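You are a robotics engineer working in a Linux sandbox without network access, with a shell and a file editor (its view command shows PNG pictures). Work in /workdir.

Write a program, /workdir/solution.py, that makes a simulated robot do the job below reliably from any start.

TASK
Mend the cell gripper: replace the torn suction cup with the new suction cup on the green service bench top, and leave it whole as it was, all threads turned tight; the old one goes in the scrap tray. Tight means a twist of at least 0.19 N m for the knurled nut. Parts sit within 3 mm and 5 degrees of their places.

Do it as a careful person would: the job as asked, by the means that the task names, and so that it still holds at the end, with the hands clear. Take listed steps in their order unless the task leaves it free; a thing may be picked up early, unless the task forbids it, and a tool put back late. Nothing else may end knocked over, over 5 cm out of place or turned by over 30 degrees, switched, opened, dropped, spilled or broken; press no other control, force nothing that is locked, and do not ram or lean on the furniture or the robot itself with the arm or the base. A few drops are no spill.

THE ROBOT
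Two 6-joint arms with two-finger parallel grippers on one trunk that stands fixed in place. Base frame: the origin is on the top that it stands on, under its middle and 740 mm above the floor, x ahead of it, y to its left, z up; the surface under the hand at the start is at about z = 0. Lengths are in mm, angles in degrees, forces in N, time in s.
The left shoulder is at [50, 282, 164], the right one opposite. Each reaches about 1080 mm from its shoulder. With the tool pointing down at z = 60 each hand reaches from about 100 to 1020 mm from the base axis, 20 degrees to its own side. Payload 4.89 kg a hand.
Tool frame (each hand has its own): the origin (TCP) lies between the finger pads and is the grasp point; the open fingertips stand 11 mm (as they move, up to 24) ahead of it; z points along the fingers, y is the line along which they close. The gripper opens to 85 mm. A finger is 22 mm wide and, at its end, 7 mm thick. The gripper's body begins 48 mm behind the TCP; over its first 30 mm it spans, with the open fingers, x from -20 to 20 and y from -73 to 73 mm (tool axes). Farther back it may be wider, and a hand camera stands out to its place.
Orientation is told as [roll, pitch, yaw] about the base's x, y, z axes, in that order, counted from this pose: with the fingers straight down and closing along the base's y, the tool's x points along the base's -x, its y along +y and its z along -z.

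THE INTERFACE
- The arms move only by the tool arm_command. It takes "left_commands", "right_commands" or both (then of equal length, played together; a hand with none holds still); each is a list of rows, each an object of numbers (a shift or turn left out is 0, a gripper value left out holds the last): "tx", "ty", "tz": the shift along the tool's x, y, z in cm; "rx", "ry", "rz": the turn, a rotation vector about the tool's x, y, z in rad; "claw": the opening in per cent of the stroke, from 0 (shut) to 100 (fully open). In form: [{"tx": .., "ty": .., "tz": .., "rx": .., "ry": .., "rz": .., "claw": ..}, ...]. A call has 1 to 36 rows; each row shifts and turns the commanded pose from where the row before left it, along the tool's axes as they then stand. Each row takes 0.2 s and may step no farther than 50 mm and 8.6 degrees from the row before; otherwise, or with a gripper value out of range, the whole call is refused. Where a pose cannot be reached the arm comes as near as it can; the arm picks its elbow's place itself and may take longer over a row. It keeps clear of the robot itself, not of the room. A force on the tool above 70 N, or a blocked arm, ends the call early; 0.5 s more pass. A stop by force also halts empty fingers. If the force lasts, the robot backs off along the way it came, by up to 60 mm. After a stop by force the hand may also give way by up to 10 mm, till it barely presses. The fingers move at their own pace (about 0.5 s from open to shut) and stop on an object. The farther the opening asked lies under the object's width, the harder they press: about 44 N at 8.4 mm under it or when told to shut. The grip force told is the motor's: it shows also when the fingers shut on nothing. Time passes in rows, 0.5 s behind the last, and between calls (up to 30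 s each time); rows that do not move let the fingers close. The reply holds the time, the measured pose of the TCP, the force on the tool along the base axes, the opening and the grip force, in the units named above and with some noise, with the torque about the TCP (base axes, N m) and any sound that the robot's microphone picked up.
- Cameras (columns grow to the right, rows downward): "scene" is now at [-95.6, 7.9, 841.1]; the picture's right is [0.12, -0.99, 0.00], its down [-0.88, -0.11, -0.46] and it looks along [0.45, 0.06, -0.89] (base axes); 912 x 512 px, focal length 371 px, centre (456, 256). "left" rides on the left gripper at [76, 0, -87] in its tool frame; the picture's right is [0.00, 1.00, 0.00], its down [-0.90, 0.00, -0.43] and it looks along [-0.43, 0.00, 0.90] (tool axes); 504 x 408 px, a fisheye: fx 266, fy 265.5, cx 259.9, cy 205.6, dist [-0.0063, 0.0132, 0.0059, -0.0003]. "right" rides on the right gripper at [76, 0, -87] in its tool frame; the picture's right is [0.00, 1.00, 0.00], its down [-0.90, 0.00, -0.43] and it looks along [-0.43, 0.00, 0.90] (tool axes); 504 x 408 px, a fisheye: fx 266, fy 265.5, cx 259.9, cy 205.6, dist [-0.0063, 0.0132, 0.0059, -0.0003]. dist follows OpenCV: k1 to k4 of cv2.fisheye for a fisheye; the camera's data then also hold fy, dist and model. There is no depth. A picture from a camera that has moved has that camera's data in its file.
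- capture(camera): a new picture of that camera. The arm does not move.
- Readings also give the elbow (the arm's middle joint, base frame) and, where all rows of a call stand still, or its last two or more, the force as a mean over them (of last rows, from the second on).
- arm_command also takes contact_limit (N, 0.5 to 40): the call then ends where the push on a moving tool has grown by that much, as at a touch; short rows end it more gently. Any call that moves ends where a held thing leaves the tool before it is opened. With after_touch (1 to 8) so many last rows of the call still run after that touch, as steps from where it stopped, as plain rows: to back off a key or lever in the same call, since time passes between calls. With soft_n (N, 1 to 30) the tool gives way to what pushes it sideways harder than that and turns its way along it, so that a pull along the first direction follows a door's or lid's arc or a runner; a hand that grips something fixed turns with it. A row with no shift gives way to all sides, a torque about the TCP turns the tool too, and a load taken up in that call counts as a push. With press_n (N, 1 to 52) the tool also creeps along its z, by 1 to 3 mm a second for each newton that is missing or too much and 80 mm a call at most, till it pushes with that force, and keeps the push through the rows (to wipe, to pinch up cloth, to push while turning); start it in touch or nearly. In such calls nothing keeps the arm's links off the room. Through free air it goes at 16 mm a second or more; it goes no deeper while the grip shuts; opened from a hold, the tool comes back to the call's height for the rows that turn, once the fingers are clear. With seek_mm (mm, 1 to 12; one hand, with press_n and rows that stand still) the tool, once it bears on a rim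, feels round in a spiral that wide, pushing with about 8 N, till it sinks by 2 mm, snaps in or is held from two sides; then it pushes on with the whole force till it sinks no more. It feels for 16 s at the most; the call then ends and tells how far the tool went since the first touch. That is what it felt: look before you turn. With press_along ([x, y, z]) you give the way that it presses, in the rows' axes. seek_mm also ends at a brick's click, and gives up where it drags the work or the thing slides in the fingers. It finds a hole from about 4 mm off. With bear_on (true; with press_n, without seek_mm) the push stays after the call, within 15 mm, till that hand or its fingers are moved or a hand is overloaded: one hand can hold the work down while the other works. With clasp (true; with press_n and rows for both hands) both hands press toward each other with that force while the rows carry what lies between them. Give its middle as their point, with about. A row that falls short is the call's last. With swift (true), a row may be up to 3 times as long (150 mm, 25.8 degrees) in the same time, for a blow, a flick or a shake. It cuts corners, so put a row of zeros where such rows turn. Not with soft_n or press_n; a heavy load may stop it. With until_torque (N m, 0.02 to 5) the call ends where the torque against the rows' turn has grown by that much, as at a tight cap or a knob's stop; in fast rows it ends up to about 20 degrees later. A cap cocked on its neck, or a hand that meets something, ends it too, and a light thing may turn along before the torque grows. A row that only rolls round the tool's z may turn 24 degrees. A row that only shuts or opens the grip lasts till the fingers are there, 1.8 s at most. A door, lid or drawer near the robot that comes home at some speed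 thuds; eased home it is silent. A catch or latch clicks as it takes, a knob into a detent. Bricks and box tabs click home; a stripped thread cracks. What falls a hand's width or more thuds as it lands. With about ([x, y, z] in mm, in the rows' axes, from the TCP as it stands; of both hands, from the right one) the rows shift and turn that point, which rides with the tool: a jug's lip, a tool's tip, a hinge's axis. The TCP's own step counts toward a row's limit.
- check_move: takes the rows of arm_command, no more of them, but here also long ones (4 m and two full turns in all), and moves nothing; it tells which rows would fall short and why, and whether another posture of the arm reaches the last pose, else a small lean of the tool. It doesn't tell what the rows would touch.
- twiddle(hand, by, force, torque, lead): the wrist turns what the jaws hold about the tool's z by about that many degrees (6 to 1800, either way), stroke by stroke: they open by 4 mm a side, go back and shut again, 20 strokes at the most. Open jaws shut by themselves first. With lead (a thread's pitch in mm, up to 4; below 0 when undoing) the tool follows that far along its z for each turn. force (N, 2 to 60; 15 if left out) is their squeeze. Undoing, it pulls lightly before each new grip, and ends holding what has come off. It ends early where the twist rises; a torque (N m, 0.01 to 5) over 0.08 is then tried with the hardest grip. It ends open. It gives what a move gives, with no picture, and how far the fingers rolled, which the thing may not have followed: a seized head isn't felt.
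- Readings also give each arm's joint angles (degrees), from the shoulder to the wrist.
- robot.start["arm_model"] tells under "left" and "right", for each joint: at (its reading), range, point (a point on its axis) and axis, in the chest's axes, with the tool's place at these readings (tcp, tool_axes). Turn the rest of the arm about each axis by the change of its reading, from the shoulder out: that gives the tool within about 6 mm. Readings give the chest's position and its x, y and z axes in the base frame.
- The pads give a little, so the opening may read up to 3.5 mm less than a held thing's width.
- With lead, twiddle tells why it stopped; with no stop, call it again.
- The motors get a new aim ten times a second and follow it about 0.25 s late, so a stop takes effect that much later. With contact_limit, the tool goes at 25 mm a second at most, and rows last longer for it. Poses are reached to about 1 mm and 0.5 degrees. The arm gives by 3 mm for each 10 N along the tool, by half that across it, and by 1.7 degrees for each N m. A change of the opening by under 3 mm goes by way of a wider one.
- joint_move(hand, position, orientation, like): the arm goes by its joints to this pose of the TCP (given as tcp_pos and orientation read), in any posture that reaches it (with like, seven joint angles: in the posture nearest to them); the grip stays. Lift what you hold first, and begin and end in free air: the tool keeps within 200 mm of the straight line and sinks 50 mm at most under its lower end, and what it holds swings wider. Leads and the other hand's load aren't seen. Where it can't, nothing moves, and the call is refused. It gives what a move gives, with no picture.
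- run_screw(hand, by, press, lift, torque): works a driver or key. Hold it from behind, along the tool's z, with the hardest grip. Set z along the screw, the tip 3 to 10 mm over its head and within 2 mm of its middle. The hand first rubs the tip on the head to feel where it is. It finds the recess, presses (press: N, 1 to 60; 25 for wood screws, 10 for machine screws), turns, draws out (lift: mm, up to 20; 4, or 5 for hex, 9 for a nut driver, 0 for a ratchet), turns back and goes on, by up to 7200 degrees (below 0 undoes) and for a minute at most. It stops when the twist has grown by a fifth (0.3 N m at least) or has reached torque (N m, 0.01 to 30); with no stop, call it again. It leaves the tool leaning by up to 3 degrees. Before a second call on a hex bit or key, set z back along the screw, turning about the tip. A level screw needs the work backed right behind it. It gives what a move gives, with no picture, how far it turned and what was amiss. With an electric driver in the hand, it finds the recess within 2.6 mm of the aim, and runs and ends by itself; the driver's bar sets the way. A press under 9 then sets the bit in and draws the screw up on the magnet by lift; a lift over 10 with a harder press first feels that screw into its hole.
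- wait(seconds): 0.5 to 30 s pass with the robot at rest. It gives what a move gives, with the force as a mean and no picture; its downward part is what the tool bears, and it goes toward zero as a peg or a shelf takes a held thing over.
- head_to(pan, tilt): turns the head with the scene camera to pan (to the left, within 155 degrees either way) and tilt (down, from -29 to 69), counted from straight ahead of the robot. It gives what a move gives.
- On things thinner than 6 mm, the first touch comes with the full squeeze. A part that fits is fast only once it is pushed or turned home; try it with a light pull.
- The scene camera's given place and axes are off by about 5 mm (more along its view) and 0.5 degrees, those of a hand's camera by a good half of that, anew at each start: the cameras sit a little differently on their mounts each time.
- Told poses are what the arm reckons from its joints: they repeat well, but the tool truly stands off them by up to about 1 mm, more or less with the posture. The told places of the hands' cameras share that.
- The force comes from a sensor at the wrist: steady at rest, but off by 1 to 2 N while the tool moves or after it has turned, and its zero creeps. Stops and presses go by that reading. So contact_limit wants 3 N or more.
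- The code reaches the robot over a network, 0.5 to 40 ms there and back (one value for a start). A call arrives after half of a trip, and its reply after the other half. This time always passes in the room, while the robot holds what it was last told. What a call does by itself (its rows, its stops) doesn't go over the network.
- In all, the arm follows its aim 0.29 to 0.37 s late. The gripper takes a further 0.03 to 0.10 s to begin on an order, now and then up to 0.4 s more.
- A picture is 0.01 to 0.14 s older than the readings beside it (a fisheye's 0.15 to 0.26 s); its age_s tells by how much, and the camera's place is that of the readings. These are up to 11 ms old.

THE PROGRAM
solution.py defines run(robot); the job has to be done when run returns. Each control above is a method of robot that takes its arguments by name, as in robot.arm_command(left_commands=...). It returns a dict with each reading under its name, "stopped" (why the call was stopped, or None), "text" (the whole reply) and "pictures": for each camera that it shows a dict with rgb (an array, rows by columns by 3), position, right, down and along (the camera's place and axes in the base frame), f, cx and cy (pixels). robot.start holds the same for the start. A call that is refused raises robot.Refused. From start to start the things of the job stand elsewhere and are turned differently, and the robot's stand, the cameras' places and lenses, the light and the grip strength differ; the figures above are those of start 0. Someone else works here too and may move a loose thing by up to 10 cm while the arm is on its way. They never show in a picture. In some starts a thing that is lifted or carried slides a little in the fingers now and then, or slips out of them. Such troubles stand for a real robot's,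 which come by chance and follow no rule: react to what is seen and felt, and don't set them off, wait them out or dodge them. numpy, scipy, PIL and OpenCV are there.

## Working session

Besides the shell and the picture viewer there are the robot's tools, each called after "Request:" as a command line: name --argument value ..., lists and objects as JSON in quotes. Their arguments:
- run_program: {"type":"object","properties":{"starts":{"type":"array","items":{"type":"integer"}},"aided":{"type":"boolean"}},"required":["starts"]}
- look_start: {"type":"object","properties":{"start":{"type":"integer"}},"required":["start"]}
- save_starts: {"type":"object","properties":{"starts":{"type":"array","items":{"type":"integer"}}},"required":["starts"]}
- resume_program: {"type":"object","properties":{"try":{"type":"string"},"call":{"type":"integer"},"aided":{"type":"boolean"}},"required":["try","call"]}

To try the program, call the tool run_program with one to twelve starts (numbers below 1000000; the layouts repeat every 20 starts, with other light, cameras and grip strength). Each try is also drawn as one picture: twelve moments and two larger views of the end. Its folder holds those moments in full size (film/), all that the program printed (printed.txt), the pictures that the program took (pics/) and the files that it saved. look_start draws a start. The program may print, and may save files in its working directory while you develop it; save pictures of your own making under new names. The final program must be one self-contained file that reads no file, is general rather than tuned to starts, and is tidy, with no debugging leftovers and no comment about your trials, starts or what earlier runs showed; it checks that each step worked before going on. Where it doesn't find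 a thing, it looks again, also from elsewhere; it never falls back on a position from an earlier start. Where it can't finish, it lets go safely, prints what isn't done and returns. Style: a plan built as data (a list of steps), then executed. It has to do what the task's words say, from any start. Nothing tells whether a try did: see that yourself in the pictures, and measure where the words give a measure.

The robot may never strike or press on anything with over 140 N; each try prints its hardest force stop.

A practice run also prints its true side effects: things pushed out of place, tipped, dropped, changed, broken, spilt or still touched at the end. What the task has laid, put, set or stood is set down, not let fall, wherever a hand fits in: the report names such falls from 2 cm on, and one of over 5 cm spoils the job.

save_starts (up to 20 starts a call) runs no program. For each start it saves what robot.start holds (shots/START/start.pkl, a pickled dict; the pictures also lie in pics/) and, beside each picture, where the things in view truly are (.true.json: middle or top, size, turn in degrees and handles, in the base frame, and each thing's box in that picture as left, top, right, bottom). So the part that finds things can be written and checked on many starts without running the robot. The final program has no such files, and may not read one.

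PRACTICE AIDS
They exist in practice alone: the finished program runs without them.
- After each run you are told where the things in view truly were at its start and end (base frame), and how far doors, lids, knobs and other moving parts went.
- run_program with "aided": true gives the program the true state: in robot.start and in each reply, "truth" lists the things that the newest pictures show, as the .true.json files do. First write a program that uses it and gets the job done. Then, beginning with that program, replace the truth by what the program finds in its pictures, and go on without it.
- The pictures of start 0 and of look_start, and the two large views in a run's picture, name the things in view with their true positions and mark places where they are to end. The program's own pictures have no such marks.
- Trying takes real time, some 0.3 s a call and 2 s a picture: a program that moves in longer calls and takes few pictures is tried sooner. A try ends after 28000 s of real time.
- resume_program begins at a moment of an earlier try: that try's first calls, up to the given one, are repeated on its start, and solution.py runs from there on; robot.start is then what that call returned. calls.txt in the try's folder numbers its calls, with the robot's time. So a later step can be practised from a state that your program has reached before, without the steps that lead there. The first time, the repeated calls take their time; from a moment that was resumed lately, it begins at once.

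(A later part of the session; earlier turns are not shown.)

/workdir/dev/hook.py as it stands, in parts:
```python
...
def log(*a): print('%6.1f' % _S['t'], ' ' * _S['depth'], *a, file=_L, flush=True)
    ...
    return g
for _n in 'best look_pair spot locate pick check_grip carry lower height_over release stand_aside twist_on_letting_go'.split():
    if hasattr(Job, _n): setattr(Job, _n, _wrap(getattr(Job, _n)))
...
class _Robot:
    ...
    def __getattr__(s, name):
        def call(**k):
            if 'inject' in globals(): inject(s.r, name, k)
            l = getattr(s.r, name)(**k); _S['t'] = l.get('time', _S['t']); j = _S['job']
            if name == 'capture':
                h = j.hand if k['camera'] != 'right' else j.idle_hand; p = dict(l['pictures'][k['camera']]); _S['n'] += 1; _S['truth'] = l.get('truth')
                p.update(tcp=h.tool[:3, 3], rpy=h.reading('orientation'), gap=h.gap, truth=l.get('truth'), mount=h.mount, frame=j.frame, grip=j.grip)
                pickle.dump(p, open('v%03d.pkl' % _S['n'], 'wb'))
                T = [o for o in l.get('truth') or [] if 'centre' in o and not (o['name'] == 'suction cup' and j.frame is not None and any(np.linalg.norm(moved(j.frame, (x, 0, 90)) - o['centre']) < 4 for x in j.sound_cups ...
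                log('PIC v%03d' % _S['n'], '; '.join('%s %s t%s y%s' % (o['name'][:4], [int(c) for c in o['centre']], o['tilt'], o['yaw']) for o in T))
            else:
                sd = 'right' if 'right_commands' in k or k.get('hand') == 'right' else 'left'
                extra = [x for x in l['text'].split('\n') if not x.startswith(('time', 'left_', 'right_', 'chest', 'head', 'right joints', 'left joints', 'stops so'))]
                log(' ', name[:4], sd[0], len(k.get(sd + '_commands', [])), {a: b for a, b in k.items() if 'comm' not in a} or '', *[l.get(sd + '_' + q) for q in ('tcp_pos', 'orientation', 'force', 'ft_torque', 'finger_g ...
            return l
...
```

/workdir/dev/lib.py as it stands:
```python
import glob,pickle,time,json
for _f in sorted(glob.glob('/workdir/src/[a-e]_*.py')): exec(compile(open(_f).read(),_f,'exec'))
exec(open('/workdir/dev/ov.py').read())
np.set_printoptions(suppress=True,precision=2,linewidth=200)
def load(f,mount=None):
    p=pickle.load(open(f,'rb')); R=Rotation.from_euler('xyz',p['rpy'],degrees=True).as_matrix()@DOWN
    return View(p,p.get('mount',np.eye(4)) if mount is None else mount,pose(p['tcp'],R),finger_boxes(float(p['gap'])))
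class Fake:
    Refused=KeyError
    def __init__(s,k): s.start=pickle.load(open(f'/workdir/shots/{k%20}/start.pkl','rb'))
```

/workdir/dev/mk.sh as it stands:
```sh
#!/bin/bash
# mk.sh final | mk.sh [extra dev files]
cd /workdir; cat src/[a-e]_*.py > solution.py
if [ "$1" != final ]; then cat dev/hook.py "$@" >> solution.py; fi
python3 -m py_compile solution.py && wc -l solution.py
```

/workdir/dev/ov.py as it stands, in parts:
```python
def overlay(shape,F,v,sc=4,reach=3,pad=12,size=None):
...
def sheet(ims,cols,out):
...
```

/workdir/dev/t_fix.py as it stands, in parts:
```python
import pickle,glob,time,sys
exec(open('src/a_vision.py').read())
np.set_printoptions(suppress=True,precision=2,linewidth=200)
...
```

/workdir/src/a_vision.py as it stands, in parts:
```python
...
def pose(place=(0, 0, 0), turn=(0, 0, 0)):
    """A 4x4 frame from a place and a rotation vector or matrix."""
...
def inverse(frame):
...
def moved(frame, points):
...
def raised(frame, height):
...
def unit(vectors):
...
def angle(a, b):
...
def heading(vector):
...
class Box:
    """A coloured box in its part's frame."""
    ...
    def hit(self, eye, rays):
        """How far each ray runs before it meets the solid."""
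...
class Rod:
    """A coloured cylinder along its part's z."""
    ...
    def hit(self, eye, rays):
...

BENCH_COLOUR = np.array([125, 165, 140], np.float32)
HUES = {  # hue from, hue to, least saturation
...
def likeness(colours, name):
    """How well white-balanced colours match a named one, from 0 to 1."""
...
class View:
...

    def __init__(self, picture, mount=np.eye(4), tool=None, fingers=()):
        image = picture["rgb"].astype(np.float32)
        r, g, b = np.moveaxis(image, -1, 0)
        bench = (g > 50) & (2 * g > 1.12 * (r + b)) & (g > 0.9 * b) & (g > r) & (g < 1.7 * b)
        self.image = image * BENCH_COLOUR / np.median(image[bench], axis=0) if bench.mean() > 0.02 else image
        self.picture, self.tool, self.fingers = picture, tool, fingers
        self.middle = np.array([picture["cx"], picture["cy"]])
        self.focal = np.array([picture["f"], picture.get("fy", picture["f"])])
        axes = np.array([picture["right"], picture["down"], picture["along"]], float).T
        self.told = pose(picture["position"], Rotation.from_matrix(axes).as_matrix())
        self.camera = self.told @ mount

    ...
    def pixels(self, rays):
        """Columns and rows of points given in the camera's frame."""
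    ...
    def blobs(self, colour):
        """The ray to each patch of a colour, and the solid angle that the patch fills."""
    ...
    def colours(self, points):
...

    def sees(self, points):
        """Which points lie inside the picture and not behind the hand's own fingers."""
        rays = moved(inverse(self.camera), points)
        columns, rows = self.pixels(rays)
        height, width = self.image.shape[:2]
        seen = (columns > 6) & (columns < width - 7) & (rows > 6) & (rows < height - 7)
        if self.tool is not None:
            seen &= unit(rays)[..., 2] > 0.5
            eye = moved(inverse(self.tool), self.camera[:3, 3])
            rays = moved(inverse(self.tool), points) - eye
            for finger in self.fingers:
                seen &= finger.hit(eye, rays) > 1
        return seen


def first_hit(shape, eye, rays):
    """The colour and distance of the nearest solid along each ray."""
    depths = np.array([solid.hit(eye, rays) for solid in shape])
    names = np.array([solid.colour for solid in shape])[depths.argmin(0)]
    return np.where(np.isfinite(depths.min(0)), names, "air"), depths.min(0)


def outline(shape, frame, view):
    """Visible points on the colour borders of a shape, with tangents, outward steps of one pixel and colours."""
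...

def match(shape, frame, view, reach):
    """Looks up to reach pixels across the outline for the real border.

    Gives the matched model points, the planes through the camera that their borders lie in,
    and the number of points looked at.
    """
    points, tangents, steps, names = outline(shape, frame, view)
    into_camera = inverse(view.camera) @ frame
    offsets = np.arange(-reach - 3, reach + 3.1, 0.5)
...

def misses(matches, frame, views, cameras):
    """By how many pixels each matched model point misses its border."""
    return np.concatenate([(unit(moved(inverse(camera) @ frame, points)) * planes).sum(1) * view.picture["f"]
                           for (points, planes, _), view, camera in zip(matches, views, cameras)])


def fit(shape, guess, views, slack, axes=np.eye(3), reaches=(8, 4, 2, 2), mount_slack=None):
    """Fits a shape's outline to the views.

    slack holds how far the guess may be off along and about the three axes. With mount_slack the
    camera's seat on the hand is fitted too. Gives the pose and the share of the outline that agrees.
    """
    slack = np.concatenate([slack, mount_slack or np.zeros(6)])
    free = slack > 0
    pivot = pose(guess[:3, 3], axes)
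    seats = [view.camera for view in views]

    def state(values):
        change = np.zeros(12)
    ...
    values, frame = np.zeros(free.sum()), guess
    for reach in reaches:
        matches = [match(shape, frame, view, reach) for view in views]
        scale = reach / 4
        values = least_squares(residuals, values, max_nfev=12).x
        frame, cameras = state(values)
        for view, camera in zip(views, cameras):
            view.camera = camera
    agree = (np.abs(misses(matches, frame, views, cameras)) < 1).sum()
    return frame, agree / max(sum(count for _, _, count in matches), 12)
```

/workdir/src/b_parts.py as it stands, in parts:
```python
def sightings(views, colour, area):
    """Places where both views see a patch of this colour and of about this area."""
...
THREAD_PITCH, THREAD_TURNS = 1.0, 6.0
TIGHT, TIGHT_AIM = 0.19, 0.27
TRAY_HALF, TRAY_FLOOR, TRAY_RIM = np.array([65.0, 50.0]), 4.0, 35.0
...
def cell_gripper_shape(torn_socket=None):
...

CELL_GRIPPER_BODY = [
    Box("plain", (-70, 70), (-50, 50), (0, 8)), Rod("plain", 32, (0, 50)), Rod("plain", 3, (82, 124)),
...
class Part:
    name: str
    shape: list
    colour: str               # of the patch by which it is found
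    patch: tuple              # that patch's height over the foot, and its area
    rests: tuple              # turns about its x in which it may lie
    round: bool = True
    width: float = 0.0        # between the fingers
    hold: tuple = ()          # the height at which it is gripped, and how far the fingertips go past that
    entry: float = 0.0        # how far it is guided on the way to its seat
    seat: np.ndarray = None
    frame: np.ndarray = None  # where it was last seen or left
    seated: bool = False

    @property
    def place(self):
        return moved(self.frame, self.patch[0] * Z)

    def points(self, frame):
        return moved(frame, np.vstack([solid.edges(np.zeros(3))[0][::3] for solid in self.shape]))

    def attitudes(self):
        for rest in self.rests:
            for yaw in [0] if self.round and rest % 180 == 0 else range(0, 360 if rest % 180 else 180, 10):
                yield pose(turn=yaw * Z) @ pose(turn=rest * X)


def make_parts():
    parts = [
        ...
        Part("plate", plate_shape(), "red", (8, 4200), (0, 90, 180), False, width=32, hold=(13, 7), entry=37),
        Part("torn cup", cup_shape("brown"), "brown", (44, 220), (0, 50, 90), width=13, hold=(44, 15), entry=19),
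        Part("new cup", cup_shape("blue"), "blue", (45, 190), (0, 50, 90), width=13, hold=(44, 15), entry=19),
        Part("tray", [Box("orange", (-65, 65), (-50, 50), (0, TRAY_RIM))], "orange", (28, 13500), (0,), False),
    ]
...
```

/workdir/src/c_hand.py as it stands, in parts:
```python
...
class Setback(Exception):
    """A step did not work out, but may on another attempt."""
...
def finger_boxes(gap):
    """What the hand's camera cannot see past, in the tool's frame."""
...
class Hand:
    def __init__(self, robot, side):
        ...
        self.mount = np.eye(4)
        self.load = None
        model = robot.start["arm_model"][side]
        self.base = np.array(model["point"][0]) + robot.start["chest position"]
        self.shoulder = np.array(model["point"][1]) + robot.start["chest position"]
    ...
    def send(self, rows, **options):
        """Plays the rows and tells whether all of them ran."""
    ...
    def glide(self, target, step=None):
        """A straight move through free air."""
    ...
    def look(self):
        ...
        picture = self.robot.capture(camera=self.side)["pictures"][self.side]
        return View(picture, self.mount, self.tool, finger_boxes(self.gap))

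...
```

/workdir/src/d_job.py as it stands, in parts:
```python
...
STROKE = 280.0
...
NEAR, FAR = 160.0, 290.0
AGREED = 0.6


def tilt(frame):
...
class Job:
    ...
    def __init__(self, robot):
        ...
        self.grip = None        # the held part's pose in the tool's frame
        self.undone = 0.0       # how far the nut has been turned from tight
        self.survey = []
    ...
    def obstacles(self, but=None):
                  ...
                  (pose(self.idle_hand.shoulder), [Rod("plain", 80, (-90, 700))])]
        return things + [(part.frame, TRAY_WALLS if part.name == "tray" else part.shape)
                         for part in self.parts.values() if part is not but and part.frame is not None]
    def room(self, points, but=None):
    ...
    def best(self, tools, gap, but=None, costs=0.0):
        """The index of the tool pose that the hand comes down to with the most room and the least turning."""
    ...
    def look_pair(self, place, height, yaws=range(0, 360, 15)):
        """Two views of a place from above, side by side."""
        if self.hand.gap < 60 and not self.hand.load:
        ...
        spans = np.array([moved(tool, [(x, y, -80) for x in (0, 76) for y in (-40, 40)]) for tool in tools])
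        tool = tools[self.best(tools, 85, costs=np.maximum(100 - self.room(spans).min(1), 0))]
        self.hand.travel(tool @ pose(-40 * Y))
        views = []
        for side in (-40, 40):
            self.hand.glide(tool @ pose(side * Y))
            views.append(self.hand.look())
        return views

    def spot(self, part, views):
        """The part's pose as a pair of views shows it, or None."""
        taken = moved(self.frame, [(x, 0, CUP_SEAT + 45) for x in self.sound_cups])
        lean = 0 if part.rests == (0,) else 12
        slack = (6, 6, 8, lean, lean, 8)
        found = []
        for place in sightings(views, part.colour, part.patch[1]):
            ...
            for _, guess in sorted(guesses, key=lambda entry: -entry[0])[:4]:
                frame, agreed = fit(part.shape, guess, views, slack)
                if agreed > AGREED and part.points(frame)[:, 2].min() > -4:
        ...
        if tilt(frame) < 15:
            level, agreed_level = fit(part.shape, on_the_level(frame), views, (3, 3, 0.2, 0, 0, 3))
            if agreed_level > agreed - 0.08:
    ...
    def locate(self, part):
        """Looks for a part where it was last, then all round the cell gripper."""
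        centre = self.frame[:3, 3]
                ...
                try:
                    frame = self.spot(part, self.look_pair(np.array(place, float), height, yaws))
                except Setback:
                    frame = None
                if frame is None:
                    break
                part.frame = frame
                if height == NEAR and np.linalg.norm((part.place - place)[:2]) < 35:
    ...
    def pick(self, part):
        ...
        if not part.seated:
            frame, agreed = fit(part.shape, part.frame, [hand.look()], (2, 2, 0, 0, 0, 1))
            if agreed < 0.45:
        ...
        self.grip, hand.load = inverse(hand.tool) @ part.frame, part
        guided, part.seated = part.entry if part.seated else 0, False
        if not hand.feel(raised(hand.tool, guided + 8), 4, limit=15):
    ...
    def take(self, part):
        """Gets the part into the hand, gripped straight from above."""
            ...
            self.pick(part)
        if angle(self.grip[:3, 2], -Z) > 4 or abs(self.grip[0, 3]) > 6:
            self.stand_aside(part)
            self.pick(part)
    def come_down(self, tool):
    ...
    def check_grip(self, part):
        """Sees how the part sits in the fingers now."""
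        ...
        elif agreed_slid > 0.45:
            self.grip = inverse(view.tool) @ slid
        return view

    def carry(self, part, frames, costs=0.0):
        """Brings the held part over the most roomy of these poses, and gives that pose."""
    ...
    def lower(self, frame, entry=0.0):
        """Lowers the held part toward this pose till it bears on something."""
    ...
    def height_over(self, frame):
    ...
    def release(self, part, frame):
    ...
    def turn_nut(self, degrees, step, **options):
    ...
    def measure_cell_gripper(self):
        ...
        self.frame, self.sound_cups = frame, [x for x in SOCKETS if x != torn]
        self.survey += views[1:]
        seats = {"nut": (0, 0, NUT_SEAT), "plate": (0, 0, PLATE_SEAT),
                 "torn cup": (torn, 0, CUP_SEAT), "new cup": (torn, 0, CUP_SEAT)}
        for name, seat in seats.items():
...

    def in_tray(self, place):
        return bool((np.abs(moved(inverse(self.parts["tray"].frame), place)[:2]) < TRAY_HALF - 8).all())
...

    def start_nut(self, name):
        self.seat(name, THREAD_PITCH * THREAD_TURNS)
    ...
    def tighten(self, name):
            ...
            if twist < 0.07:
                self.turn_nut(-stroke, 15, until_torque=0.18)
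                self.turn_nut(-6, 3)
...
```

```bash
cd /workdir; L=runs/011_start13/log.txt; grep -E "^ *[0-9.]+  >|END" $L; awk '/> seat \. new cup/{p=1} /> seat \. plate/{p=0} p' $L | grep -v -E "^ *[0-9.]+ +(> best|< best|wait)" | cut -c1-250 | sed -E 's/ +/ /g; s/; scra.*//; s/reta \[[^;]*; //; s/knur \[[^;]*; //' | sed -n '20,130p'
```

```text
   0.0  > clear_idle_hand .
   2.1  > find_cell_gripper .
   5.2  > measure_cell_gripper .
  27.0  > map_bench .
  76.4  > unscrew . nut
 168.6  > set_aside . nut
 186.5  > set_aside . plate
 218.8  > scrap . torn cup
 256.0  > seat . new cup
 301.7  > seat . new cup
 322.2  > seat . plate
 365.8  > start_nut . nut
 405.4  > tighten . nut
 505.2  > inspect .
 506.3  > withdraw .
 507.5  END cpu 11.040601686
 267.9 arm_ l 1 [286.2, 189.7, 160.4] [0.1, -0.3, 120.3] [0.1, -0.1, 0.0] [0.05, 0.01, 0.0] 25.2 0.0 
 268.8 arm_ l 1 [285.9, 189.7, 189.2] [0.0, -0.2, 120.3] [0.3, 0.1, -0.2] [0.02, 0.02, 0.0] 25.2 0.1 
 270.0 arm_ l 3 [343.5, 167.8, 190.4] [2.7, 0.9, 140.0] [-0.1, 0.1, 0.2] [0.0, -0.04, 0.01] 25.2 0.1 
 270.9 arm_ l 1 [343.4, 167.8, 165.1] [2.4, 1.4, 139.9] [0.2, 0.0, 0.3] [0.03, 0.01, 0.01] 25.2 0.0 
 274.5 arm_ l 4 {'contact_limit': 10} [342.7, 168.3, 91.7] [2.4, 1.4, 139.9] [-0.1, 0.5, -0.5] [-0.06, -0.01, 0.01] 25.2 0.1 
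 275.5 PIC v027 suct [344, 166, 27] t6 y140.0; torn [368, -218, 30] t0 y-90.0; batt [354, 461, 37] t0 y107.0; batt [290, 461, 37] t0 y65.0; batt [354, 493, 37] t0 y40.0; batt [290, 493, 
 275.5 fit 1 (2,2,0,0,0,1) (<[343.4 165.8 2.7] tilt 2.8 yaw -0.2>,0.729)
 277.6 arm_ l 7 {'contact_limit': 6.0} [344.1, 167.6, 61.2] [2.4, 1.4, 139.9] [-0.5, 0.1, -0.1] [-0.02, -0.07, 0.01] 25.2 0.0 
 278.9 arm_ l 3 {'contact_limit': 6.0} [343.8, 167.9, 55.6] [2.2, 0.8, 139.9] [0.1, -0.3, -0.1] [0.04, -0.01, -0.01] 25.2 0.1 
 279.9 arm_ l 1 [343.8, 167.9, 55.4] [2.2, 0.8, 139.9] [0.2, -0.1, -0.2] [0.01, 0.01, -0.01] 12.8 39.5 
 281.0 arm_ l 2 {'contact_limit': 15} [343.9, 167.8, 64.1] [2.2, 0.8, 139.9] [-0.3, -0.2, -0.9] [0.04, -0.03, 0.0] 12.8 40.2 
 281.0 GRIP <[ 0.3 -0.2 52.8] tilt 179.5 yaw -39.9>
 281.0 > carry . new cup [36]
 283.1 arm_ l 7 [344.2, 168.0, 190.6] [2.2, 0.8, 139.9] [0.3, 0.4, -1.6] [-0.06, 0.05, 0.0] 12.8 40.5 
 286.1 arm_ l 12 [365.7, -66.5, 190.0] [-0.1, 0.0, 89.2] [0.0, 0.2, -0.7] [-0.06, 0.05, -0.01] 12.8 39.9 
 286.1 < carry <[366.4 -66.8 64. ] tilt 0.0 yaw -51.0>
 287.2 arm_ l 2 [365.9, -66.3, 158.1] [-0.3, -0.5, 89.2] [0.1, 0.2, -0.6] [-0.06, 0.07, -0.01] 12.8 40.1 
 287.2 > check_grip . new cup
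 288.2 PIC v028 suct [366, -67, 130] t3 y88.0; torn [368, -218, 30] t0 y-90.0
 288.2 fit 1 (1,1,0,0,0,1) (<[365.4 -67.4 105.4] tilt 0.1 yaw -50.9>,0.622)
 288.2 fit 1 (4,1,4,0,8,1) (<[365.1 -69. 105.9] tilt 1.7 yaw -50.9>,0.78)
 288.2 < check_grip .
 288.2 GRIP <[ 3.3 1. 52.3] tilt 177.8 yaw -39.9>
 288.2 > lower . <[366.4 -66.8 64. ] tilt 0.0 yaw -51.0> 19
 289.6 arm_ l 3 {'contact_limit': 6.0} [367.9, -66.3, 144.1] [-0.6, -2.4, 88.9] [-0.2, 0.0, -0.5] [0.0, -0.02, -0.02] 12.8 39.8 
 290.8 arm_ l 3 {'contact_limit': 6.0} [367.0, -64.8, 138.6] [-0.1, -2.1, 89.2] [0.0, 0.0, -0.2] [0.02, -0.01, 0.01] 12.8 39.6 
 292.6 arm_ l 19 {'contact_limit': 6.0} [367.5, -66.3, 134.2] [-0.2, -2.0, 89.2] [1.5, -1.4, -1.8] [-0.06, -0.05, -0.02] 12.8 40.0 ["stopped in row 6 (left hand): the force on the tool changed by as much as was asked; the commanded pose now lies
 292.6 > height_over . <[366.4 -66.8 64. ] tilt 0.0 yaw -51.0>
 292.6 < height_over 17.9
 301.7 arm_ l 3 {'press_n': 8, 'seek_mm': 3} [369.2, -68.1, 119.0] [1.0, -2.9, 90.2] [-0.9, -0.3, 0.3] [-0.01, 0.05, -0.01] 12.8 39.8 ['the left tool went since the first touch: [1.9, -2.1, -2.9]', 'stopped in row 3 (left hand): it sank and bears
 301.7 > height_over . <[366.4 -66.8 64. ] tilt 0.0 yaw -51.0>
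 301.7 < height_over 2.67
 301.7 !! seat Setback('the new cup does not sink into its place')
 301.7 > seat . new cup
 301.7 > carry . new cup [36]
 303.2 arm_ l 4 [369.4, -68.0, 190.1] [1.0, -3.0, 90.3] [0.1, 0.1, -0.6] [-0.02, 0.03, 0.01] 12.8 40.5 
 304.0 arm_ l 1 [368.8, -67.3, 189.7] [0.1, -0.2, 90.8] [-0.3, 0.3, -0.5] [-0.06, -0.03, -0.01] 12.8 39.5 
 304.9 arm_ l 1 [367.9, -66.1, 190.0] [-0.3, -1.8, 89.1] [0.3, 0.0, -0.6] [0.0, 0.04, 0.0] 12.8 39.9 
 304.9 < carry <[366.4 -66.8 64. ] tilt 0.0 yaw -51.0>
 305.9 arm_ l 2 [366.9, -65.5, 157.1] [-0.4, -2.3, 89.1] [0.2, 0.0, -0.2] [-0.01, 0.04, 0.0] 12.8 40.3 
 305.9 > check_grip . new cup
 307.0 PIC v029 suct [367, -65, 129] t1 y88.0; torn [368, -218, 30] t0 y-90.0
 307.0 fit 1 (1,1,0,0,0,1) (<[366.3 -66.7 105. ] tilt 0.2 yaw -51.1>,0.939)
 307.0 fit 1 (4,1,4,0,8,1) (<[366.4 -66.6 104.9] tilt 0.2 yaw -51.1>,0.939)
 307.0 < check_grip .
 307.0 GRIP <[ 3.2 0.8 52.3] tilt 177.8 yaw -39.8>
 307.0 > lower . <[366.4 -66.8 64. ] tilt 0.0 yaw -51.0> 19
 308.4 arm_ l 3 {'contact_limit': 6.0} [366.9, -65.6, 144.9] [-0.4, -2.3, 89.1] [0.0, -0.4, 0.0] [0.07, 0.01, 0.0] 12.8 39.6 
 309.8 arm_ l 4 {'contact_limit': 6.0} [366.9, -65.2, 138.3] [-0.3, -2.0, 89.5] [0.2, 0.6, -0.7] [-0.06, 0.03, 0.01] 12.8 39.7 
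 313.4 arm_ l 19 {'contact_limit': 6.0} [367.5, -66.5, 118.9] [-0.1, -2.2, 89.2] [0.4, -0.2, 1.1] [-0.05, -0.05, -0.02] 12.8 40.2 ["stopped in row 15 (left hand): the force on the tool changed by as much as was asked; the commanded pose now lies
 313.4 > height_over . <[366.4 -66.8 64. ] tilt 0.0 yaw -51.0>
 313.4 < height_over 2.56
 319.3 arm_ l 3 {'press_n': 8, 'seek_mm': 3} [368.9, -67.8, 118.8] [0.5, -2.6, 90.2] [-0.4, -1.0, 0.8] [0.04, -0.03, -0.02] 12.8 39.7 ['the left tool went since the first touch: [1.5, -1.4, 0.0]', 'stopped in row 3 (left hand): it sank and bears 
 319.3 > height_over . <[366.4 -66.8 64. ] tilt 0.0 yaw -51.0>
 319.3 < height_over 2.46
 319.3 > release . new cup <[366.4 -66.8 64. ] tilt 0.0 yaw -51.0>
 320.4 arm_ l 1 [368.8, -67.7, 118.7] [0.5, -2.6, 90.2] [0.1, -0.2, 0.1] [0.02, 0.01, -0.01] 25.2 0.1 
 322.2 arm_ l 3 {'contact_limit': 15} [368.9, -67.7, 149.3] [0.5, -2.5, 90.2] [-0.5, 0.1, -0.2] [-0.03, -0.08, -0.03] 25.2 0.0 
```

```bash
cd /workdir; for s in 7 13 16; do grep -E "< twist" runs/011_start$s/log.txt | awk '{printf "%s ",$4}'; echo; done; awk '/> tighten/{p=1} p' runs/011_start7/log.txt | tail -32 | sed -E 's/ +/ /g' | cut -c1-200;  python3 dev/sheet.py /tmp/a.png 0.7 4 runs/011_start4/v00{6,7,8,9}.pkl
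```

```text
0.03 0.03 0.01 0.04 0.02 0.02 0.02 0.2 0.3 
0.03 0.04 0.01 0.02 0.01 0.02 0.02 0.38 
0.02 0.02 0.03 0.02 0.02 0.02 0.02 0.12 0.23 0.34 
 428.6 arm_ l 3 [269.2, 20.6, 137.4] [-0.1, 0.4, 168.4] [10.4, 4.8, 11.4] [0.2, 0.87, 0.03] 25.2 38.0 
 428.6 > twist_on_letting_go .
 430.0 arm_ l 1 [269.2, 20.6, 137.3] [-0.1, 0.4, 168.2] [6.3, -1.2, 10.2] [0.02, 0.9, 0.01] 38.5 0.0 
 430.0 < twist_on_letting_go 0.02
 433.2 arm_ l 13 [267.7, 19.6, 137.2] [0.0, 0.2, 95.4] [-0.2, -0.2, 0.3] [0.03, -0.03, -0.01] 38.5 0.0 
 434.1 arm_ l 1 [267.9, 20.6, 136.6] [0.0, 0.2, 94.8] [-0.3, 0.0, -0.1] [0.0, -0.05, 0.0] 38.5 0.0 
 435.1 arm_ l 1 [268.2, 20.6, 136.8] [-0.1, 0.2, 94.8] [0.9, 0.1, 0.6] [0.02, -0.16, 0.0] 26.0 37.7 
 439.5 arm_ l 19 {'until_torque': 0.18} [268.7, 20.8, 136.2] [-0.1, 0.1, 174.5] [8.0, 1.5, 10.3] [-0.03, 0.96, 0.04] 26.0 37.5 
 440.7 arm_ l 3 [268.7, 20.7, 136.2] [-0.1, 0.1, 168.3] [8.1, 1.9, 10.0] [-0.02, 0.94, 0.03] 26.0 37.8 
 440.7 > twist_on_letting_go .
 441.7 arm_ l 1 [268.2, 19.7, 136.8] [0.0, 0.1, 168.5] [6.7, -1.4, 10.1] [0.05, 0.96, 0.01] 37.7 0.1 
 441.7 < twist_on_letting_go 0.02
 444.9 arm_ l 13 [268.3, 19.7, 136.7] [-0.1, 0.2, 95.1] [0.3, -0.2, -0.1] [0.02, 0.05, 0.0] 37.7 0.1 
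 445.7 arm_ l 1 [268.4, 19.9, 135.6] [-0.1, 0.2, 94.5] [0.3, -0.2, 0.2] [0.03, 0.05, 0.0] 37.7 0.0 
 446.7 arm_ l 1 [268.3, 19.9, 135.7] [-0.1, 0.2, 94.5] [-0.2, -0.8, 0.4] [0.04, 0.1, -0.02] 25.5 38.2 
 450.4 arm_ l 19 {'until_torque': 0.18} [268.2, 21.6, 135.2] [0.0, 0.3, -92.1] [4.3, -0.1, 9.3] [0.04, 0.6, -0.15] 25.2 37.7 ['stopped in row 14 (left hand): the torque grew by the amount asked; the c
 451.6 arm_ l 3 [268.3, 21.6, 135.2] [0.0, 0.3, -96.9] [6.0, -1.3, 8.6] [0.0, 0.77, 0.21] 25.2 37.8 
 451.6 > twist_on_letting_go .
 452.6 arm_ l 1 [268.3, 21.6, 135.2] [0.0, 0.3, -97.5] [5.4, -1.3, 8.5] [0.06, 0.78, 0.01] 38.5 0.0 
 452.6 < twist_on_letting_go 0.2
 453.8 arm_ l 3 [268.3, 21.6, 135.0] [0.1, 0.2, -35.1] [3.5, -0.6, 5.9] [0.0, 0.49, 0.0] 38.5 0.2 
 454.6 arm_ l 1 [268.1, 20.5, 134.9] [0.2, 0.2, -35.3] [3.6, -0.9, 6.2] [0.03, 0.51, 0.01] 38.5 0.1 
 455.6 arm_ l 1 [268.4, 20.6, 135.0] [0.5, -0.2, -35.3] [3.7, 3.0, 6.9] [0.06, 0.47, 0.01] 25.2 37.8 
 457.6 arm_ l 7 [268.8, 20.1, 134.8] [0.1, -0.1, -54.8] [3.8, -0.3, 7.1] [-0.06, 0.6, 0.3] 25.2 37.3 
 457.6 > twist_on_letting_go .
 458.6 arm_ l 1 [268.8, 20.1, 134.8] [0.1, 0.0, -55.4] [4.1, -1.0, 7.0] [0.04, 0.59, 0.0] 38.5 0.0 
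 458.6 < twist_on_letting_go 0.3
 458.6 > inspect .
 459.6 arm_ l 2 [268.2, 19.5, 190.9] [0.1, -0.1, -55.4] [4.2, -1.0, 6.7] [0.04, 0.6, 0.0] 38.5 0.1 
 459.6 > withdraw .
 460.9 arm_ l 3 [267.9, 20.0, 289.4] [0.1, -0.1, -55.4] [4.1, -0.5, 6.7] [-0.02, 0.59, 0.0] 38.5 0.0 
 460.9 END cpu 9.73942114
```

View /tmp/a.png

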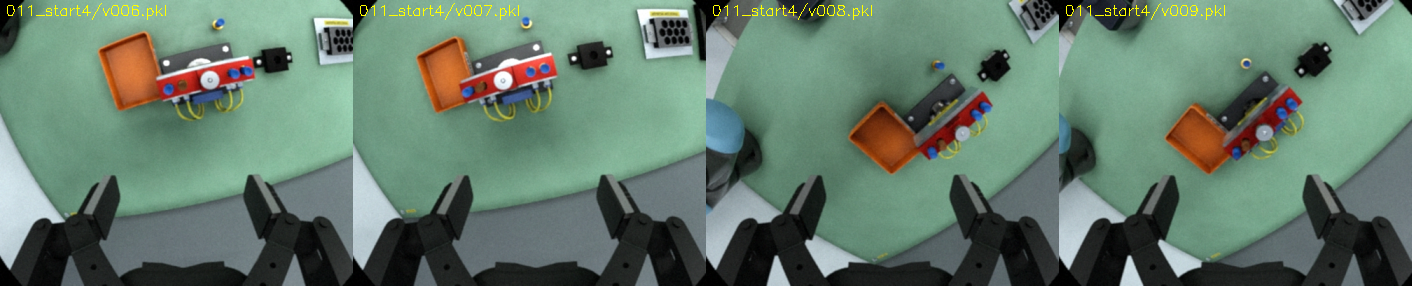

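```bash
cd /workdir; grep -A12 -m1 "> spot . tray" runs/011_start4/log.txt | cut -c1-150| head -8; awk '/> seat \. new cup/{p=1} p' runs/011_start13/log.txt | grep -m8 -E "fit|PIC" | cut -c1-130
cat > /tmp/t.py <<'E'
exec(open('dev/lib.py').read())
P=make_parts(); ims=[]
for f,c,yaw in(('011_start4/v006',(326,-102,0),180),('011_start4/v009',(326,-102,0),180),('011_start13/v022',(368,-219,0),90),('011_start13/v023',(368,-219,0),90)):
    v=load(f'runs/{f}.pkl'); ims.append(overlay(P['tray'].shape,pose(c,yaw*Z),v,size=380))
vs=[load(f'runs/011_start4/v00{k}.pkl') for k in(6,7)]; print([v.blobs('orange') for v in vs],list(sightings(vs,'orange',13500)))
vs=[load(f'runs/011_start13/v0{k}.pkl') for k in(25,26,27)]
F,q=fit(P['new cup'].shape,pose((343,166,0)),vs[:2],(6,6,8,12,12,8)); print(F[:3,3],tilt(F),q)
ims+=[overlay(P['new cup'].shape,F,v,size=380) for v in vs]
F,q=fit(P['new cup'].shape,pose((343,166,0)),vs,(6,6,8,12,12,8)); print(F[:3,3],tilt(F),q)
sheet(ims,4,'/tmp/a.png')
E
python3 /tmp/t.py
```

```text
  36.4   > spot . tray [2]
  36.4    fit 2 (6,6,8,0,0,8) (<[ 326.7 -103.9   -7.3] tilt 0.0 yaw -0.9>,0.695)
  36.4    fit 2 (6,6,8,0,0,8) (<[ 326.7 -103.9   -7.3] tilt 0.0 yaw 179.1>,0.691)
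  36.4    fit 2 (6,6,8,0,0,8) (<[ 326.7 -103.9   -7.3] tilt 0.0 yaw -0.8>,0.687)
  36.4    fit 2 (6,6,8,0,0,8) (<[ 326.7 -104.    -7.4] tilt 0.0 yaw 179.1>,0.679)
  36.4   > locate . tray
  36.4    > look_pair . [258.1  21.8   0. ] 290 (315,360,405)
  36.4     > best . (<[293.5 -13.5 290. ] tilt 180.0 yaw 135.0>,<[308.1  21.8 290. ] tilt 180.0 yaw 180.0>,<[293.5  57.2 290. ] tilt 180.0 yaw -135.0>
 263.3      PIC v025 suct [344, 166, 27] t6 y140.0; reta [528, -29, 10] t0 y-90.0; knur [240, -28, 8] t0 y-64.0; torn [368, -218, 
 265.4      PIC v026 suct [344, 166, 27] t6 y140.0; reta [528, -29, 10] t0 y-90.0; knur [240, -28, 8] t0 y-64.0; torn [368, -218, 
 265.4      fit 2 (6,6,8,12,12,8) (<[342.5 165.3   2.7] tilt 2.8 yaw -0.1>,0.752)
 265.4      fit 2 (6,6,8,12,12,8) (<[325.5 176.1   4.3] tilt 23.1 yaw 32.2>,0.333)
 265.4      fit 2 (6,6,8,12,12,8) (<[332.2 203.1   9.6] tilt 49.7 yaw 18.7>,0.242)
 265.4      fit 2 (6,6,8,12,12,8) (<[345.7 189.1  18.4] tilt 33.6 yaw 7.1>,0.292)
 265.4      fit 2 (3,3,0.2,0,0,3) (<[342.6 167.1   0.1] tilt 0.0 yaw -0.1>,0.57)
 275.5    PIC v027 suct [344, 166, 27] t6 y140.0; reta [528, -29, 10] t0 y-90.0; knur [240, -28, 8] t0 y-64.0; torn [368, -218, 30
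[[(array([-0.02, -0.26, -0.97]), np.float64(0.09644166914461294)), (array([ 0.13, -0.02, -0.99]), np.float64(0.0021805927247497275))], [(array([-0.09, -0.44, -0.89]), np.float64(0.07487645667841922)), (array([ 0.05, -0.3 , -0.95]), np.float64(0.0024496268920889794))]] [array([322.11, -98.66,  34.37])]
[342.45 165.29   2.63] 2.811339791521663 0.7547169811320755
[342.39 165.25   1.66] 3.9822155273356667 0.735632183908046
```

View /tmp/a.png

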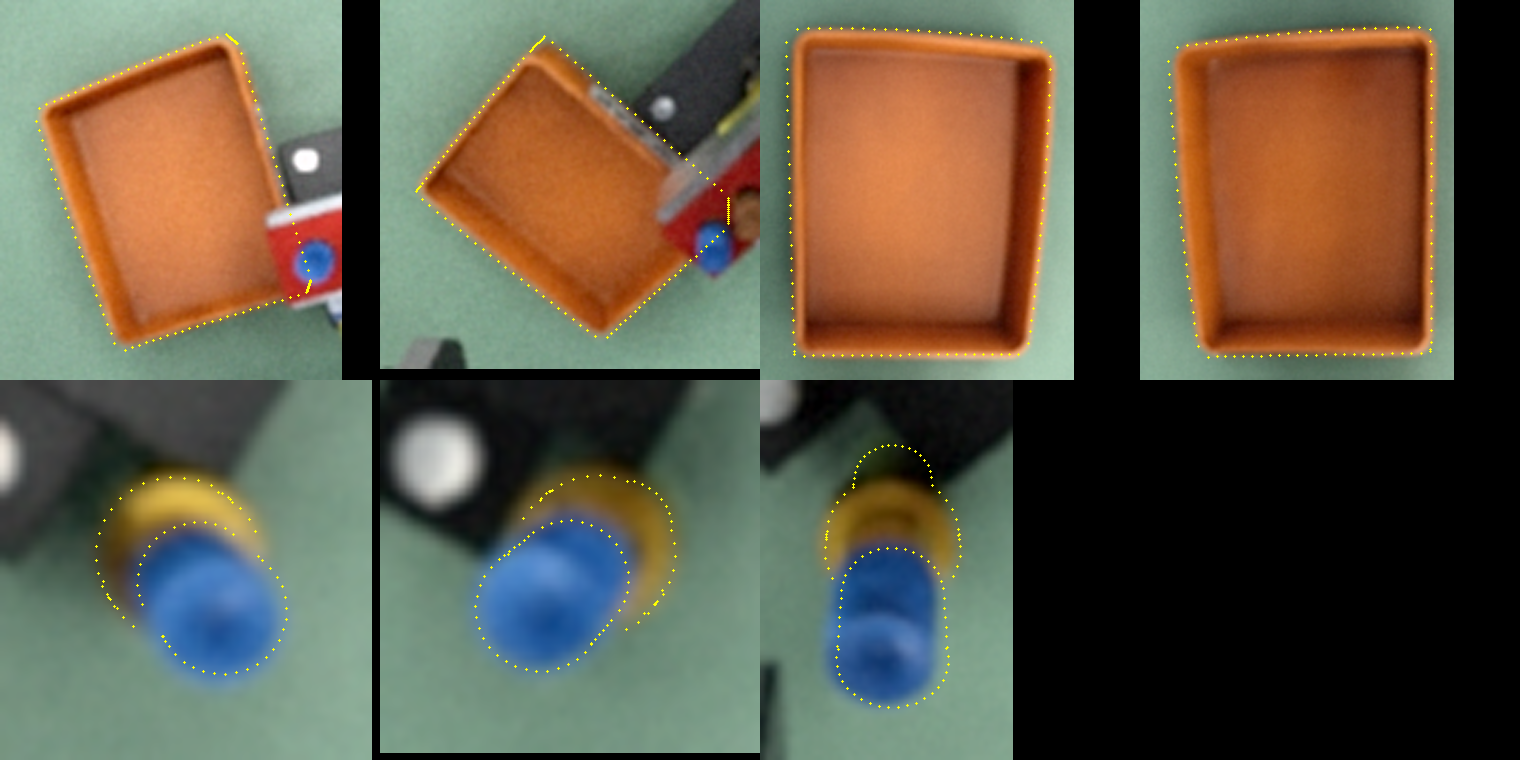

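```bash
cd /workdir; cat > /tmp/t.py <<'E'
exec(open('dev/lib.py').read())
sets=[('011_start4',(6,7,8,9),(326,-102,0),180),('011_start13',(6,7,22,23),(368,-219,0),90),('011_start7',(2,3,4,5,6,7),(268,-169,0),90),('011_start16',(2,3,4,5,6,7),(418,-269,0),90)]
V=[[load(f'runs/{d}/v{k:03d}.pkl') for k in ks] for d,ks,_,_ in sets]
for a,b,z0,h in((65,50,0,35),(64,49,0,35),(63.5,48.5,0,35),(63,48,0,35),(63.5,48.5,20,35),(63.5,48.5,8,35),(64,49,8,33),(64,48.5,8,34)):
    print(a,b,z0,h,[round(float(fit([Box('orange',(-a,a),(-b,b),(z0,h))],pose(c,y*Z),vs,(6,6,0,0,0,8))[1]),2) for (d,ks,c,y),vs in zip(sets,V)])
# edge bias against brightness ratio
src=open('src/a_vision.py').read()
for g in (1,1.5,2):
    exec(src[src.index('def match'):src.index('def misses')].replace('** 2\n        inner','** %s\n        inner'%g)); R=[]
    for d in('011_start4','011_start13','011_start7','011_start16'):
        vs=[load(f'runs/{d}/v{k:03d}.pkl') for k in (2,3,4,5,6)]; m=vs[-1].picture['mount']; F=vs[-1].picture['frame']; sh=cell_gripper_shape(-38.2)
        for v in vs:
            v.camera=v.told@m; p,t,st,nm=outline(sh,F,v); M=match(sh,F,v,2); e=misses([M],F,[v],[v.camera])
            idx=[np.argmin(np.linalg.norm(p-q,axis=1)) for q in M[0]]
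            i=v.colours(moved(F,p-3*st))[idx].sum(1); o=v.colours(moved(F,p+3*st))[idx].sum(1); R.append(np.c_[np.log(o/i),e,nm[idx]=='red'])
    R=np.vstack(R); print(g,np.minimum(abs(R[:,1]),1).mean().round(3),[(a,round(float(np.median(R[(R[:,0]>a)&(R[:,0]<a+.5),1])),2)) for a in(-2,-1.5,-1,-.5,0,.5,1)])
for d,c,y in(('011_start13',(368,-219,0),90),('011_start7',(268,-169,0),90),('011_start16',(418,-269,0),90)):
    o=[]
    for f in sorted(glob.glob(f'runs/{d}/v*.pkl'))[5:]:
        v=load(f); G=moved(pose(c,y*Z),np.stack(np.meshgrid(np.arange(-55,56.),np.arange(-40,41.),[20.]),-1)[:,:,0]); s=v.sees(G)
        T=[t for t in v.picture['truth'] if t['name'].startswith('torn')]
        if s.mean()>.9: o.append('%d%s'%(((likeness(v.colours(G),'brass')>.5)&s).sum(),'*' if T and T[0]['centre'][2]<35 else ''))
    print(d,*o)
E
python3 /tmp/t.py
```

```text
65 50 0 35 [0.5, 0.59, 0.57, 0.4]
64 49 0 35 [0.66, 0.69, 0.56, 0.53]
63.5 48.5 0 35 [0.68, 0.66, 0.62, 0.57]
63 48 0 35 [0.64, 0.64, 0.54, 0.54]
63.5 48.5 20 35 [0.64, 0.55, 0.43, 0.45]
63.5 48.5 8 35 [0.64, 0.57, 0.53, 0.53]
64 49 8 33 [0.65, 0.6, 0.48, 0.5]
64 48.5 8 34 [0.63, 0.62, 0.53, 0.56]
1 0.435 [(-2, -0.46), (-1.5, -0.41), (-1, -0.26), (-0.5, -0.01), (0, 0.26), (0.5, 0.4), (1, 0.38)]
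1.5 0.368 [(-2, -0.13), (-1.5, -0.1), (-1, -0.05), (-0.5, 0.05), (0, 0.12), (0.5, 0.14), (1, 0.08)]
2 0.379 [(-2, 0.13), (-1.5, 0.12), (-1, 0.15), (-0.5, 0.12), (0, 0.03), (0.5, -0.04), (1, -0.16)]
011_start13 0 0 0 0 0 0 0 0 0 0 0 0 0 0
011_start7 0 0 0 0 0 0 0 0 0 0 0 112* 54* 67*
011_start16 0 0 0 0 0 0 0 0 0 0 0 0 0
```

```bash
cd /workdir; cat > dev/ed.py <<'E'
def edit(path, *pairs):
    s = open('/workdir/' + path).read()
    for a, b in zip(pairs[::2], pairs[1::2]):
        if isinstance(a, tuple):
            i = s.index(a[0]); j = s.index(a[1], i) if a[1] else len(s); s = s[:i] + b + s[j:]
        else:
            assert s.count(a) == 1, (s.count(a), a)
            s = s.replace(a, b)
    open('/workdir/' + path, 'w').write(s)
E
python3 - <<'E'
exec(open('/workdir/dev/ed.py').read())
edit('src/a_vision.py',
 ") ** 2\n        inner", ") ** GAMMA\n        inner",
 "BENCH_COLOUR =", "GAMMA = 1.75\nBENCH_COLOUR =",
 "tool=None, fingers=()):", "tool=None, screens=()):",
 "self.picture, self.tool, self.fingers = picture, tool, fingers", "self.picture, self.tool, self.screens = picture, tool, screens",
 ('    def sees(self', 'def first_hit'), '''    def sees(self, points):
        """Which points lie inside the picture and behind none of the screens, the (frame, solids) known to be there."""
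        rays = moved(inverse(self.camera), points)
        columns, rows = self.pixels(rays)
        height, width = self.image.shape[:2]
        seen = (columns > 6) & (columns < width - 7) & (rows > 6) & (rows < height - 7) & (unit(rays)[..., 2] > 0.5)
        for frame, solids in self.screens:
            eye = moved(inverse(frame), self.camera[:3, 3])
            rays = moved(inverse(frame), points) - eye
            for solid in solids:
                seen &= solid.hit(eye, rays) > 1
        return seen


''',
 "mount_slack=None):", "within=1.0, mount_slack=None):",
 "Gives the pose and the share of the outline that agrees.", "Gives the pose, and the share of the outline that\n    agrees to within so many pixels.",
 "cameras)) < 1).sum()", "cameras)) < within).sum()")
edit('src/b_parts.py',
 ("CELL_GRIPPER_BODY = [", "TRAY_WALLS"), '''BLOCK = Box("plain", (-75, 75), (-20, 20), (46, 82))
TUBES = [Box("plain", (-62, 62), (-57, -20), (15, 63)), Box("plain", (-58, 58), (-65, -57), (20, 60)),
         Box("plain", (-53, 53), (-72, -65), (20, 57)), Box("plain", (-46, 46), (-81, -72), (25, 52))]
CELL_GRIPPER_BODY = [Box("plain", (-70, 70), (-50, 50), (0, 8)), Rod("plain", 32, (0, 50)), BLOCK,
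                     Rod("plain", 3, (82, 124)), *TUBES]
TRAY_SHAPE = [Box("orange", (-63.7, 63.7), (-48.7, 48.7), (0, TRAY_RIM))]
''',
 '''[Box("orange", (-65, 65), (-50, 50), (0, TRAY_RIM))], "orange", (28, 13500), (0,), False)''', '''TRAY_SHAPE, "orange", (28, 13500), (0,), False, within=2.5)''',
 '''(0, 50, 90), width=13, hold=(44, 15), entry=19),
        Part("new''', '''(0, 50, 90), width=13, hold=(44, 15), entry=19, within=1.8),
        Part("new''',
 "    seat: np.ndarray", "    within: float = 1.0       # how many pixels its outline may be off the shape's\n    seat: np.ndarray")
edit('src/c_hand.py',
 "        self.load = None\n        model", "        self.load = None\n        self.screens = []\n        model",
 "self.tool, finger_boxes(self.gap))", "self.tool, [(self.tool, finger_boxes(self.gap)), *self.screens])")
edit('src/d_job.py',
 "frame, agreed = fit(part.shape, guess, views, slack)", "frame, agreed = fit(part.shape, guess, views, slack, within=part.within)",
 "        lean = 0 if part.rests == (0,) else 12\n        slack = (6, 6, 8, lean, lean, 8)\n", "        slack = (6, 6, 0, 0, 0, 8) if part.rests == (0,) else (6, 6, 8, 12, 12, 8)\n",
 "views, (3, 3, 0.2, 0, 0, 3))", "views, (3, 3, 0.2, 0, 0, 3), within=part.within)",
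 "(2, 2, 0, 0, 0, 1))", "(2, 2, 0, 0, 0, 1), within=part.within)",
 "        self.undone = 0.0 ", "        self.square = False     # whether the held part sits straight and where the fingers took it\n        self.undone = 0.0 ",
 "        guided, part.seated =", "        self.square = tilt(part.frame) < 0.5\n        guided, part.seated =",
 "        if angle(self.grip[:3, 2], -Z) > 4 or abs(self.grip[0, 3]) > 6:\n", "        if not self.square:\n",
 "            self.grip = inverse(view.tool) @ slid\n", "            self.grip, self.square = inverse(view.tool) @ slid, False\n",
 "        self.survey += views[1:]\n", "        self.survey += views[1:]\n        hand.screens = [(frame, [BLOCK])]\n",
 ("    def in_tray", "    def start_nut"), '''    def tray_holds_cup(self):
        """Whether a cup's brass shows inside the tray."""
        tray = self.parts["tray"]
        views = self.locate(tray)
        floor = np.stack(np.meshgrid(*(np.arange(-half, half) for half in TRAY_HALF - 5), [18.0]), -1).reshape(-1, 3)
        floor = moved(tray.frame, floor)
        for view in views:
            view.screens.append((self.frame, TUBES))
        return max((view.sees(floor) & (likeness(view.colours(floor), "brass") > 0.5)).sum() for view in views) > 15

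    def scrap(self, name):
        part, tray = self.parts[name], self.parts["tray"]
        if self.hand.load is part or part.seated:
            self.locate(tray)
        elif self.tray_holds_cup():
            part.frame = None
            return
        if self.hand.load is not part:
            self.pick(part)
        frames = [tray.frame @ pose((x, y, TRAY_FLOOR), spin * Z)
                  for x in (-24, 0, 24) for y in (-12, 0, 12) for spin in range(0, 360, 20)]
        frame = self.carry(part, frames, np.array([np.linalg.norm((f - tray.frame)[:2, 3]) / 20 for f in frames]))
        self.come_down(raised(frame @ inverse(self.grip), TRAY_RIM + 25))
        if fit(tray.shape, tray.frame, [self.hand.look()], (3, 3, 0, 0, 0, 3), within=tray.within)[1] < 0.45:
            raise Setback("the tray is no longer where it was seen")
        self.lower(frame)
        if self.height_over(frame) > 12:
            raise Setback("the torn cup did not reach the tray's floor")
        self.release(part, frame)
        if not self.tray_holds_cup():
            raise Setback("the torn cup is not to be seen in the tray")

    def seat(self, name, over=0.0):
        """Puts a part back in its place, or so far over it as it can sink by itself."""
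        hand, part = self.hand, self.parts[name]
        self.take(part)
        spins = np.arange(0, 360, 10) - heading(inverse(self.grip)[:3, 0]) if part.round else (0, 180)
        frame = self.carry(part, [raised(part.seat, over) @ pose(turn=spin * Z) for spin in spins])
        hand.glide(raised(frame @ inverse(self.grip), part.entry + 22))
        self.check_grip(part)
        self.lower(frame, part.entry)
        if self.height_over(frame) > SUNK:
            hand.send([{"tz": 0.0}] * 3, press_n=8, seek_mm=3)
        if self.height_over(frame) > SUNK:
            self.square = False
            raise Setback(f"the {name} does not sink into its place")
        self.release(part, frame)
        part.seated = True

''',
 "AGREED = 0.6\n", "AGREED = 0.6\nSUNK = 4.0\n",
 "self.turn_nut(-stroke, 15, until_torque=0.18)", "self.turn_nut(-stroke, 22 if self.undone > 1.5 * STROKE else 10, until_torque=0.16)",
 """                try:
                    frame = self.spot(part, self.look_pair(np.array(place, float), height, yaws))
                except Setback:
                    frame = None
                if frame is None:
""", """                views = self.look_pair(np.array(place, float), height, yaws)
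                frame = self.spot(part, views) if views else None
                if frame is None:
""",
 "< 35:\n                    return\n", "< 35:\n                    return views\n",
 "then all round the cell gripper.", "then all round the cell gripper; gives the views that show it.",
 """        tool = tools[self.best(tools, 85, costs=np.maximum(100 - self.room(spans).min(1), 0))]
""", """        try:
            tool = tools[self.best(tools, 85, costs=np.maximum(100 - self.room(spans).min(1), 0))]
        except Setback:
            return []
""",
 "side by side.", "side by side; none if the hand cannot go there.")
edit('src/b_parts.py', "0.19, 0.27", "0.19, 0.28")
edit('dev/hook.py', "if 'centre' in o and not", "if 'centre' in o and o['name'][:4] in ('suct','torn','reta','knur','scra') and not", "'best look_pair", "'look_pair")
E
dev/mk.sh; cat > dev/rep.py <<'E'
import sys,re,glob
# compact report of runs: rep.py 012
for d in sorted(glob.glob(f'/workdir/runs/{sys.argv[1]}_*'),key=lambda s:int(s.split('start')[1])):
    L=open(d+'/log.txt').read().split('\n'); o=[]; tw=[]; step=''
    for i,l in enumerate(L):
        w=l.split()
        if len(w)<3: continue
        if '< twist' in l: tw.append(w[-1])
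        if 'heard' in l: o.append(w[0]+' '+re.search("heard: [^']*",l).group(0))
        if 'leant' in l: o.append(w[0]+' LEANT')
        if 'seek_mm' in l: o.append(w[0]+' seek')
        if '< height_over' in l: o.append('h'+str(round(float(w[-1]),1)))
        if '!!' in l and '!!' not in L[i-1]: o.append(w[0]+' !!'+l.split('!!')[1][:70])
        if 'END' in l: o.append('END '+w[0])
        if 'short' in l and 'arm_' in l: o.append(w[0]+' SHORT')
    print(d.split('/')[-1],*o,'tw',*tw[7:],'pics',sum('PIC' in l for l in L))
E
python3 dev/rep.py 011 | cut -c1-300
```

```text
1175 solution.py
011_start4 92.9 !! locate Setback('the tray is nowhere to be seen') 157.8 !! locate Setback('the tray is nowhere to be seen') 222.7 !! locate Setback('the tray is nowhere to be seen') 287.5 !! locate Setback('the tray is nowhere to be seen') 355.2 !! locate Setback('the tray is nowhere to be seen') 
011_start7 h-0.5 h0.1 h0.3 h-0.0 h-0.0 h-0.1 h-0.1 h10.0 355.3 seek h-0.7 END 460.9 tw 0.2 0.3 pics 32
011_start13 h-0.0 h0.1 h-0.2 h17.9 301.7 seek h2.7 301.7 !! seat Setback('the new cup does not sink into its place') h2.6 319.3 seek h2.5 h-0.2 h-0.2 h-0.1 h-0.1 END 507.5 tw 0.38 pics 37
011_start16 h-1.7 h0.2 h0.2 h0.3 h0.3 h0.0 h0.0 h9.5 375.4 seek h-0.2 END 502.0 tw 0.12 0.23 0.34 pics 36
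```

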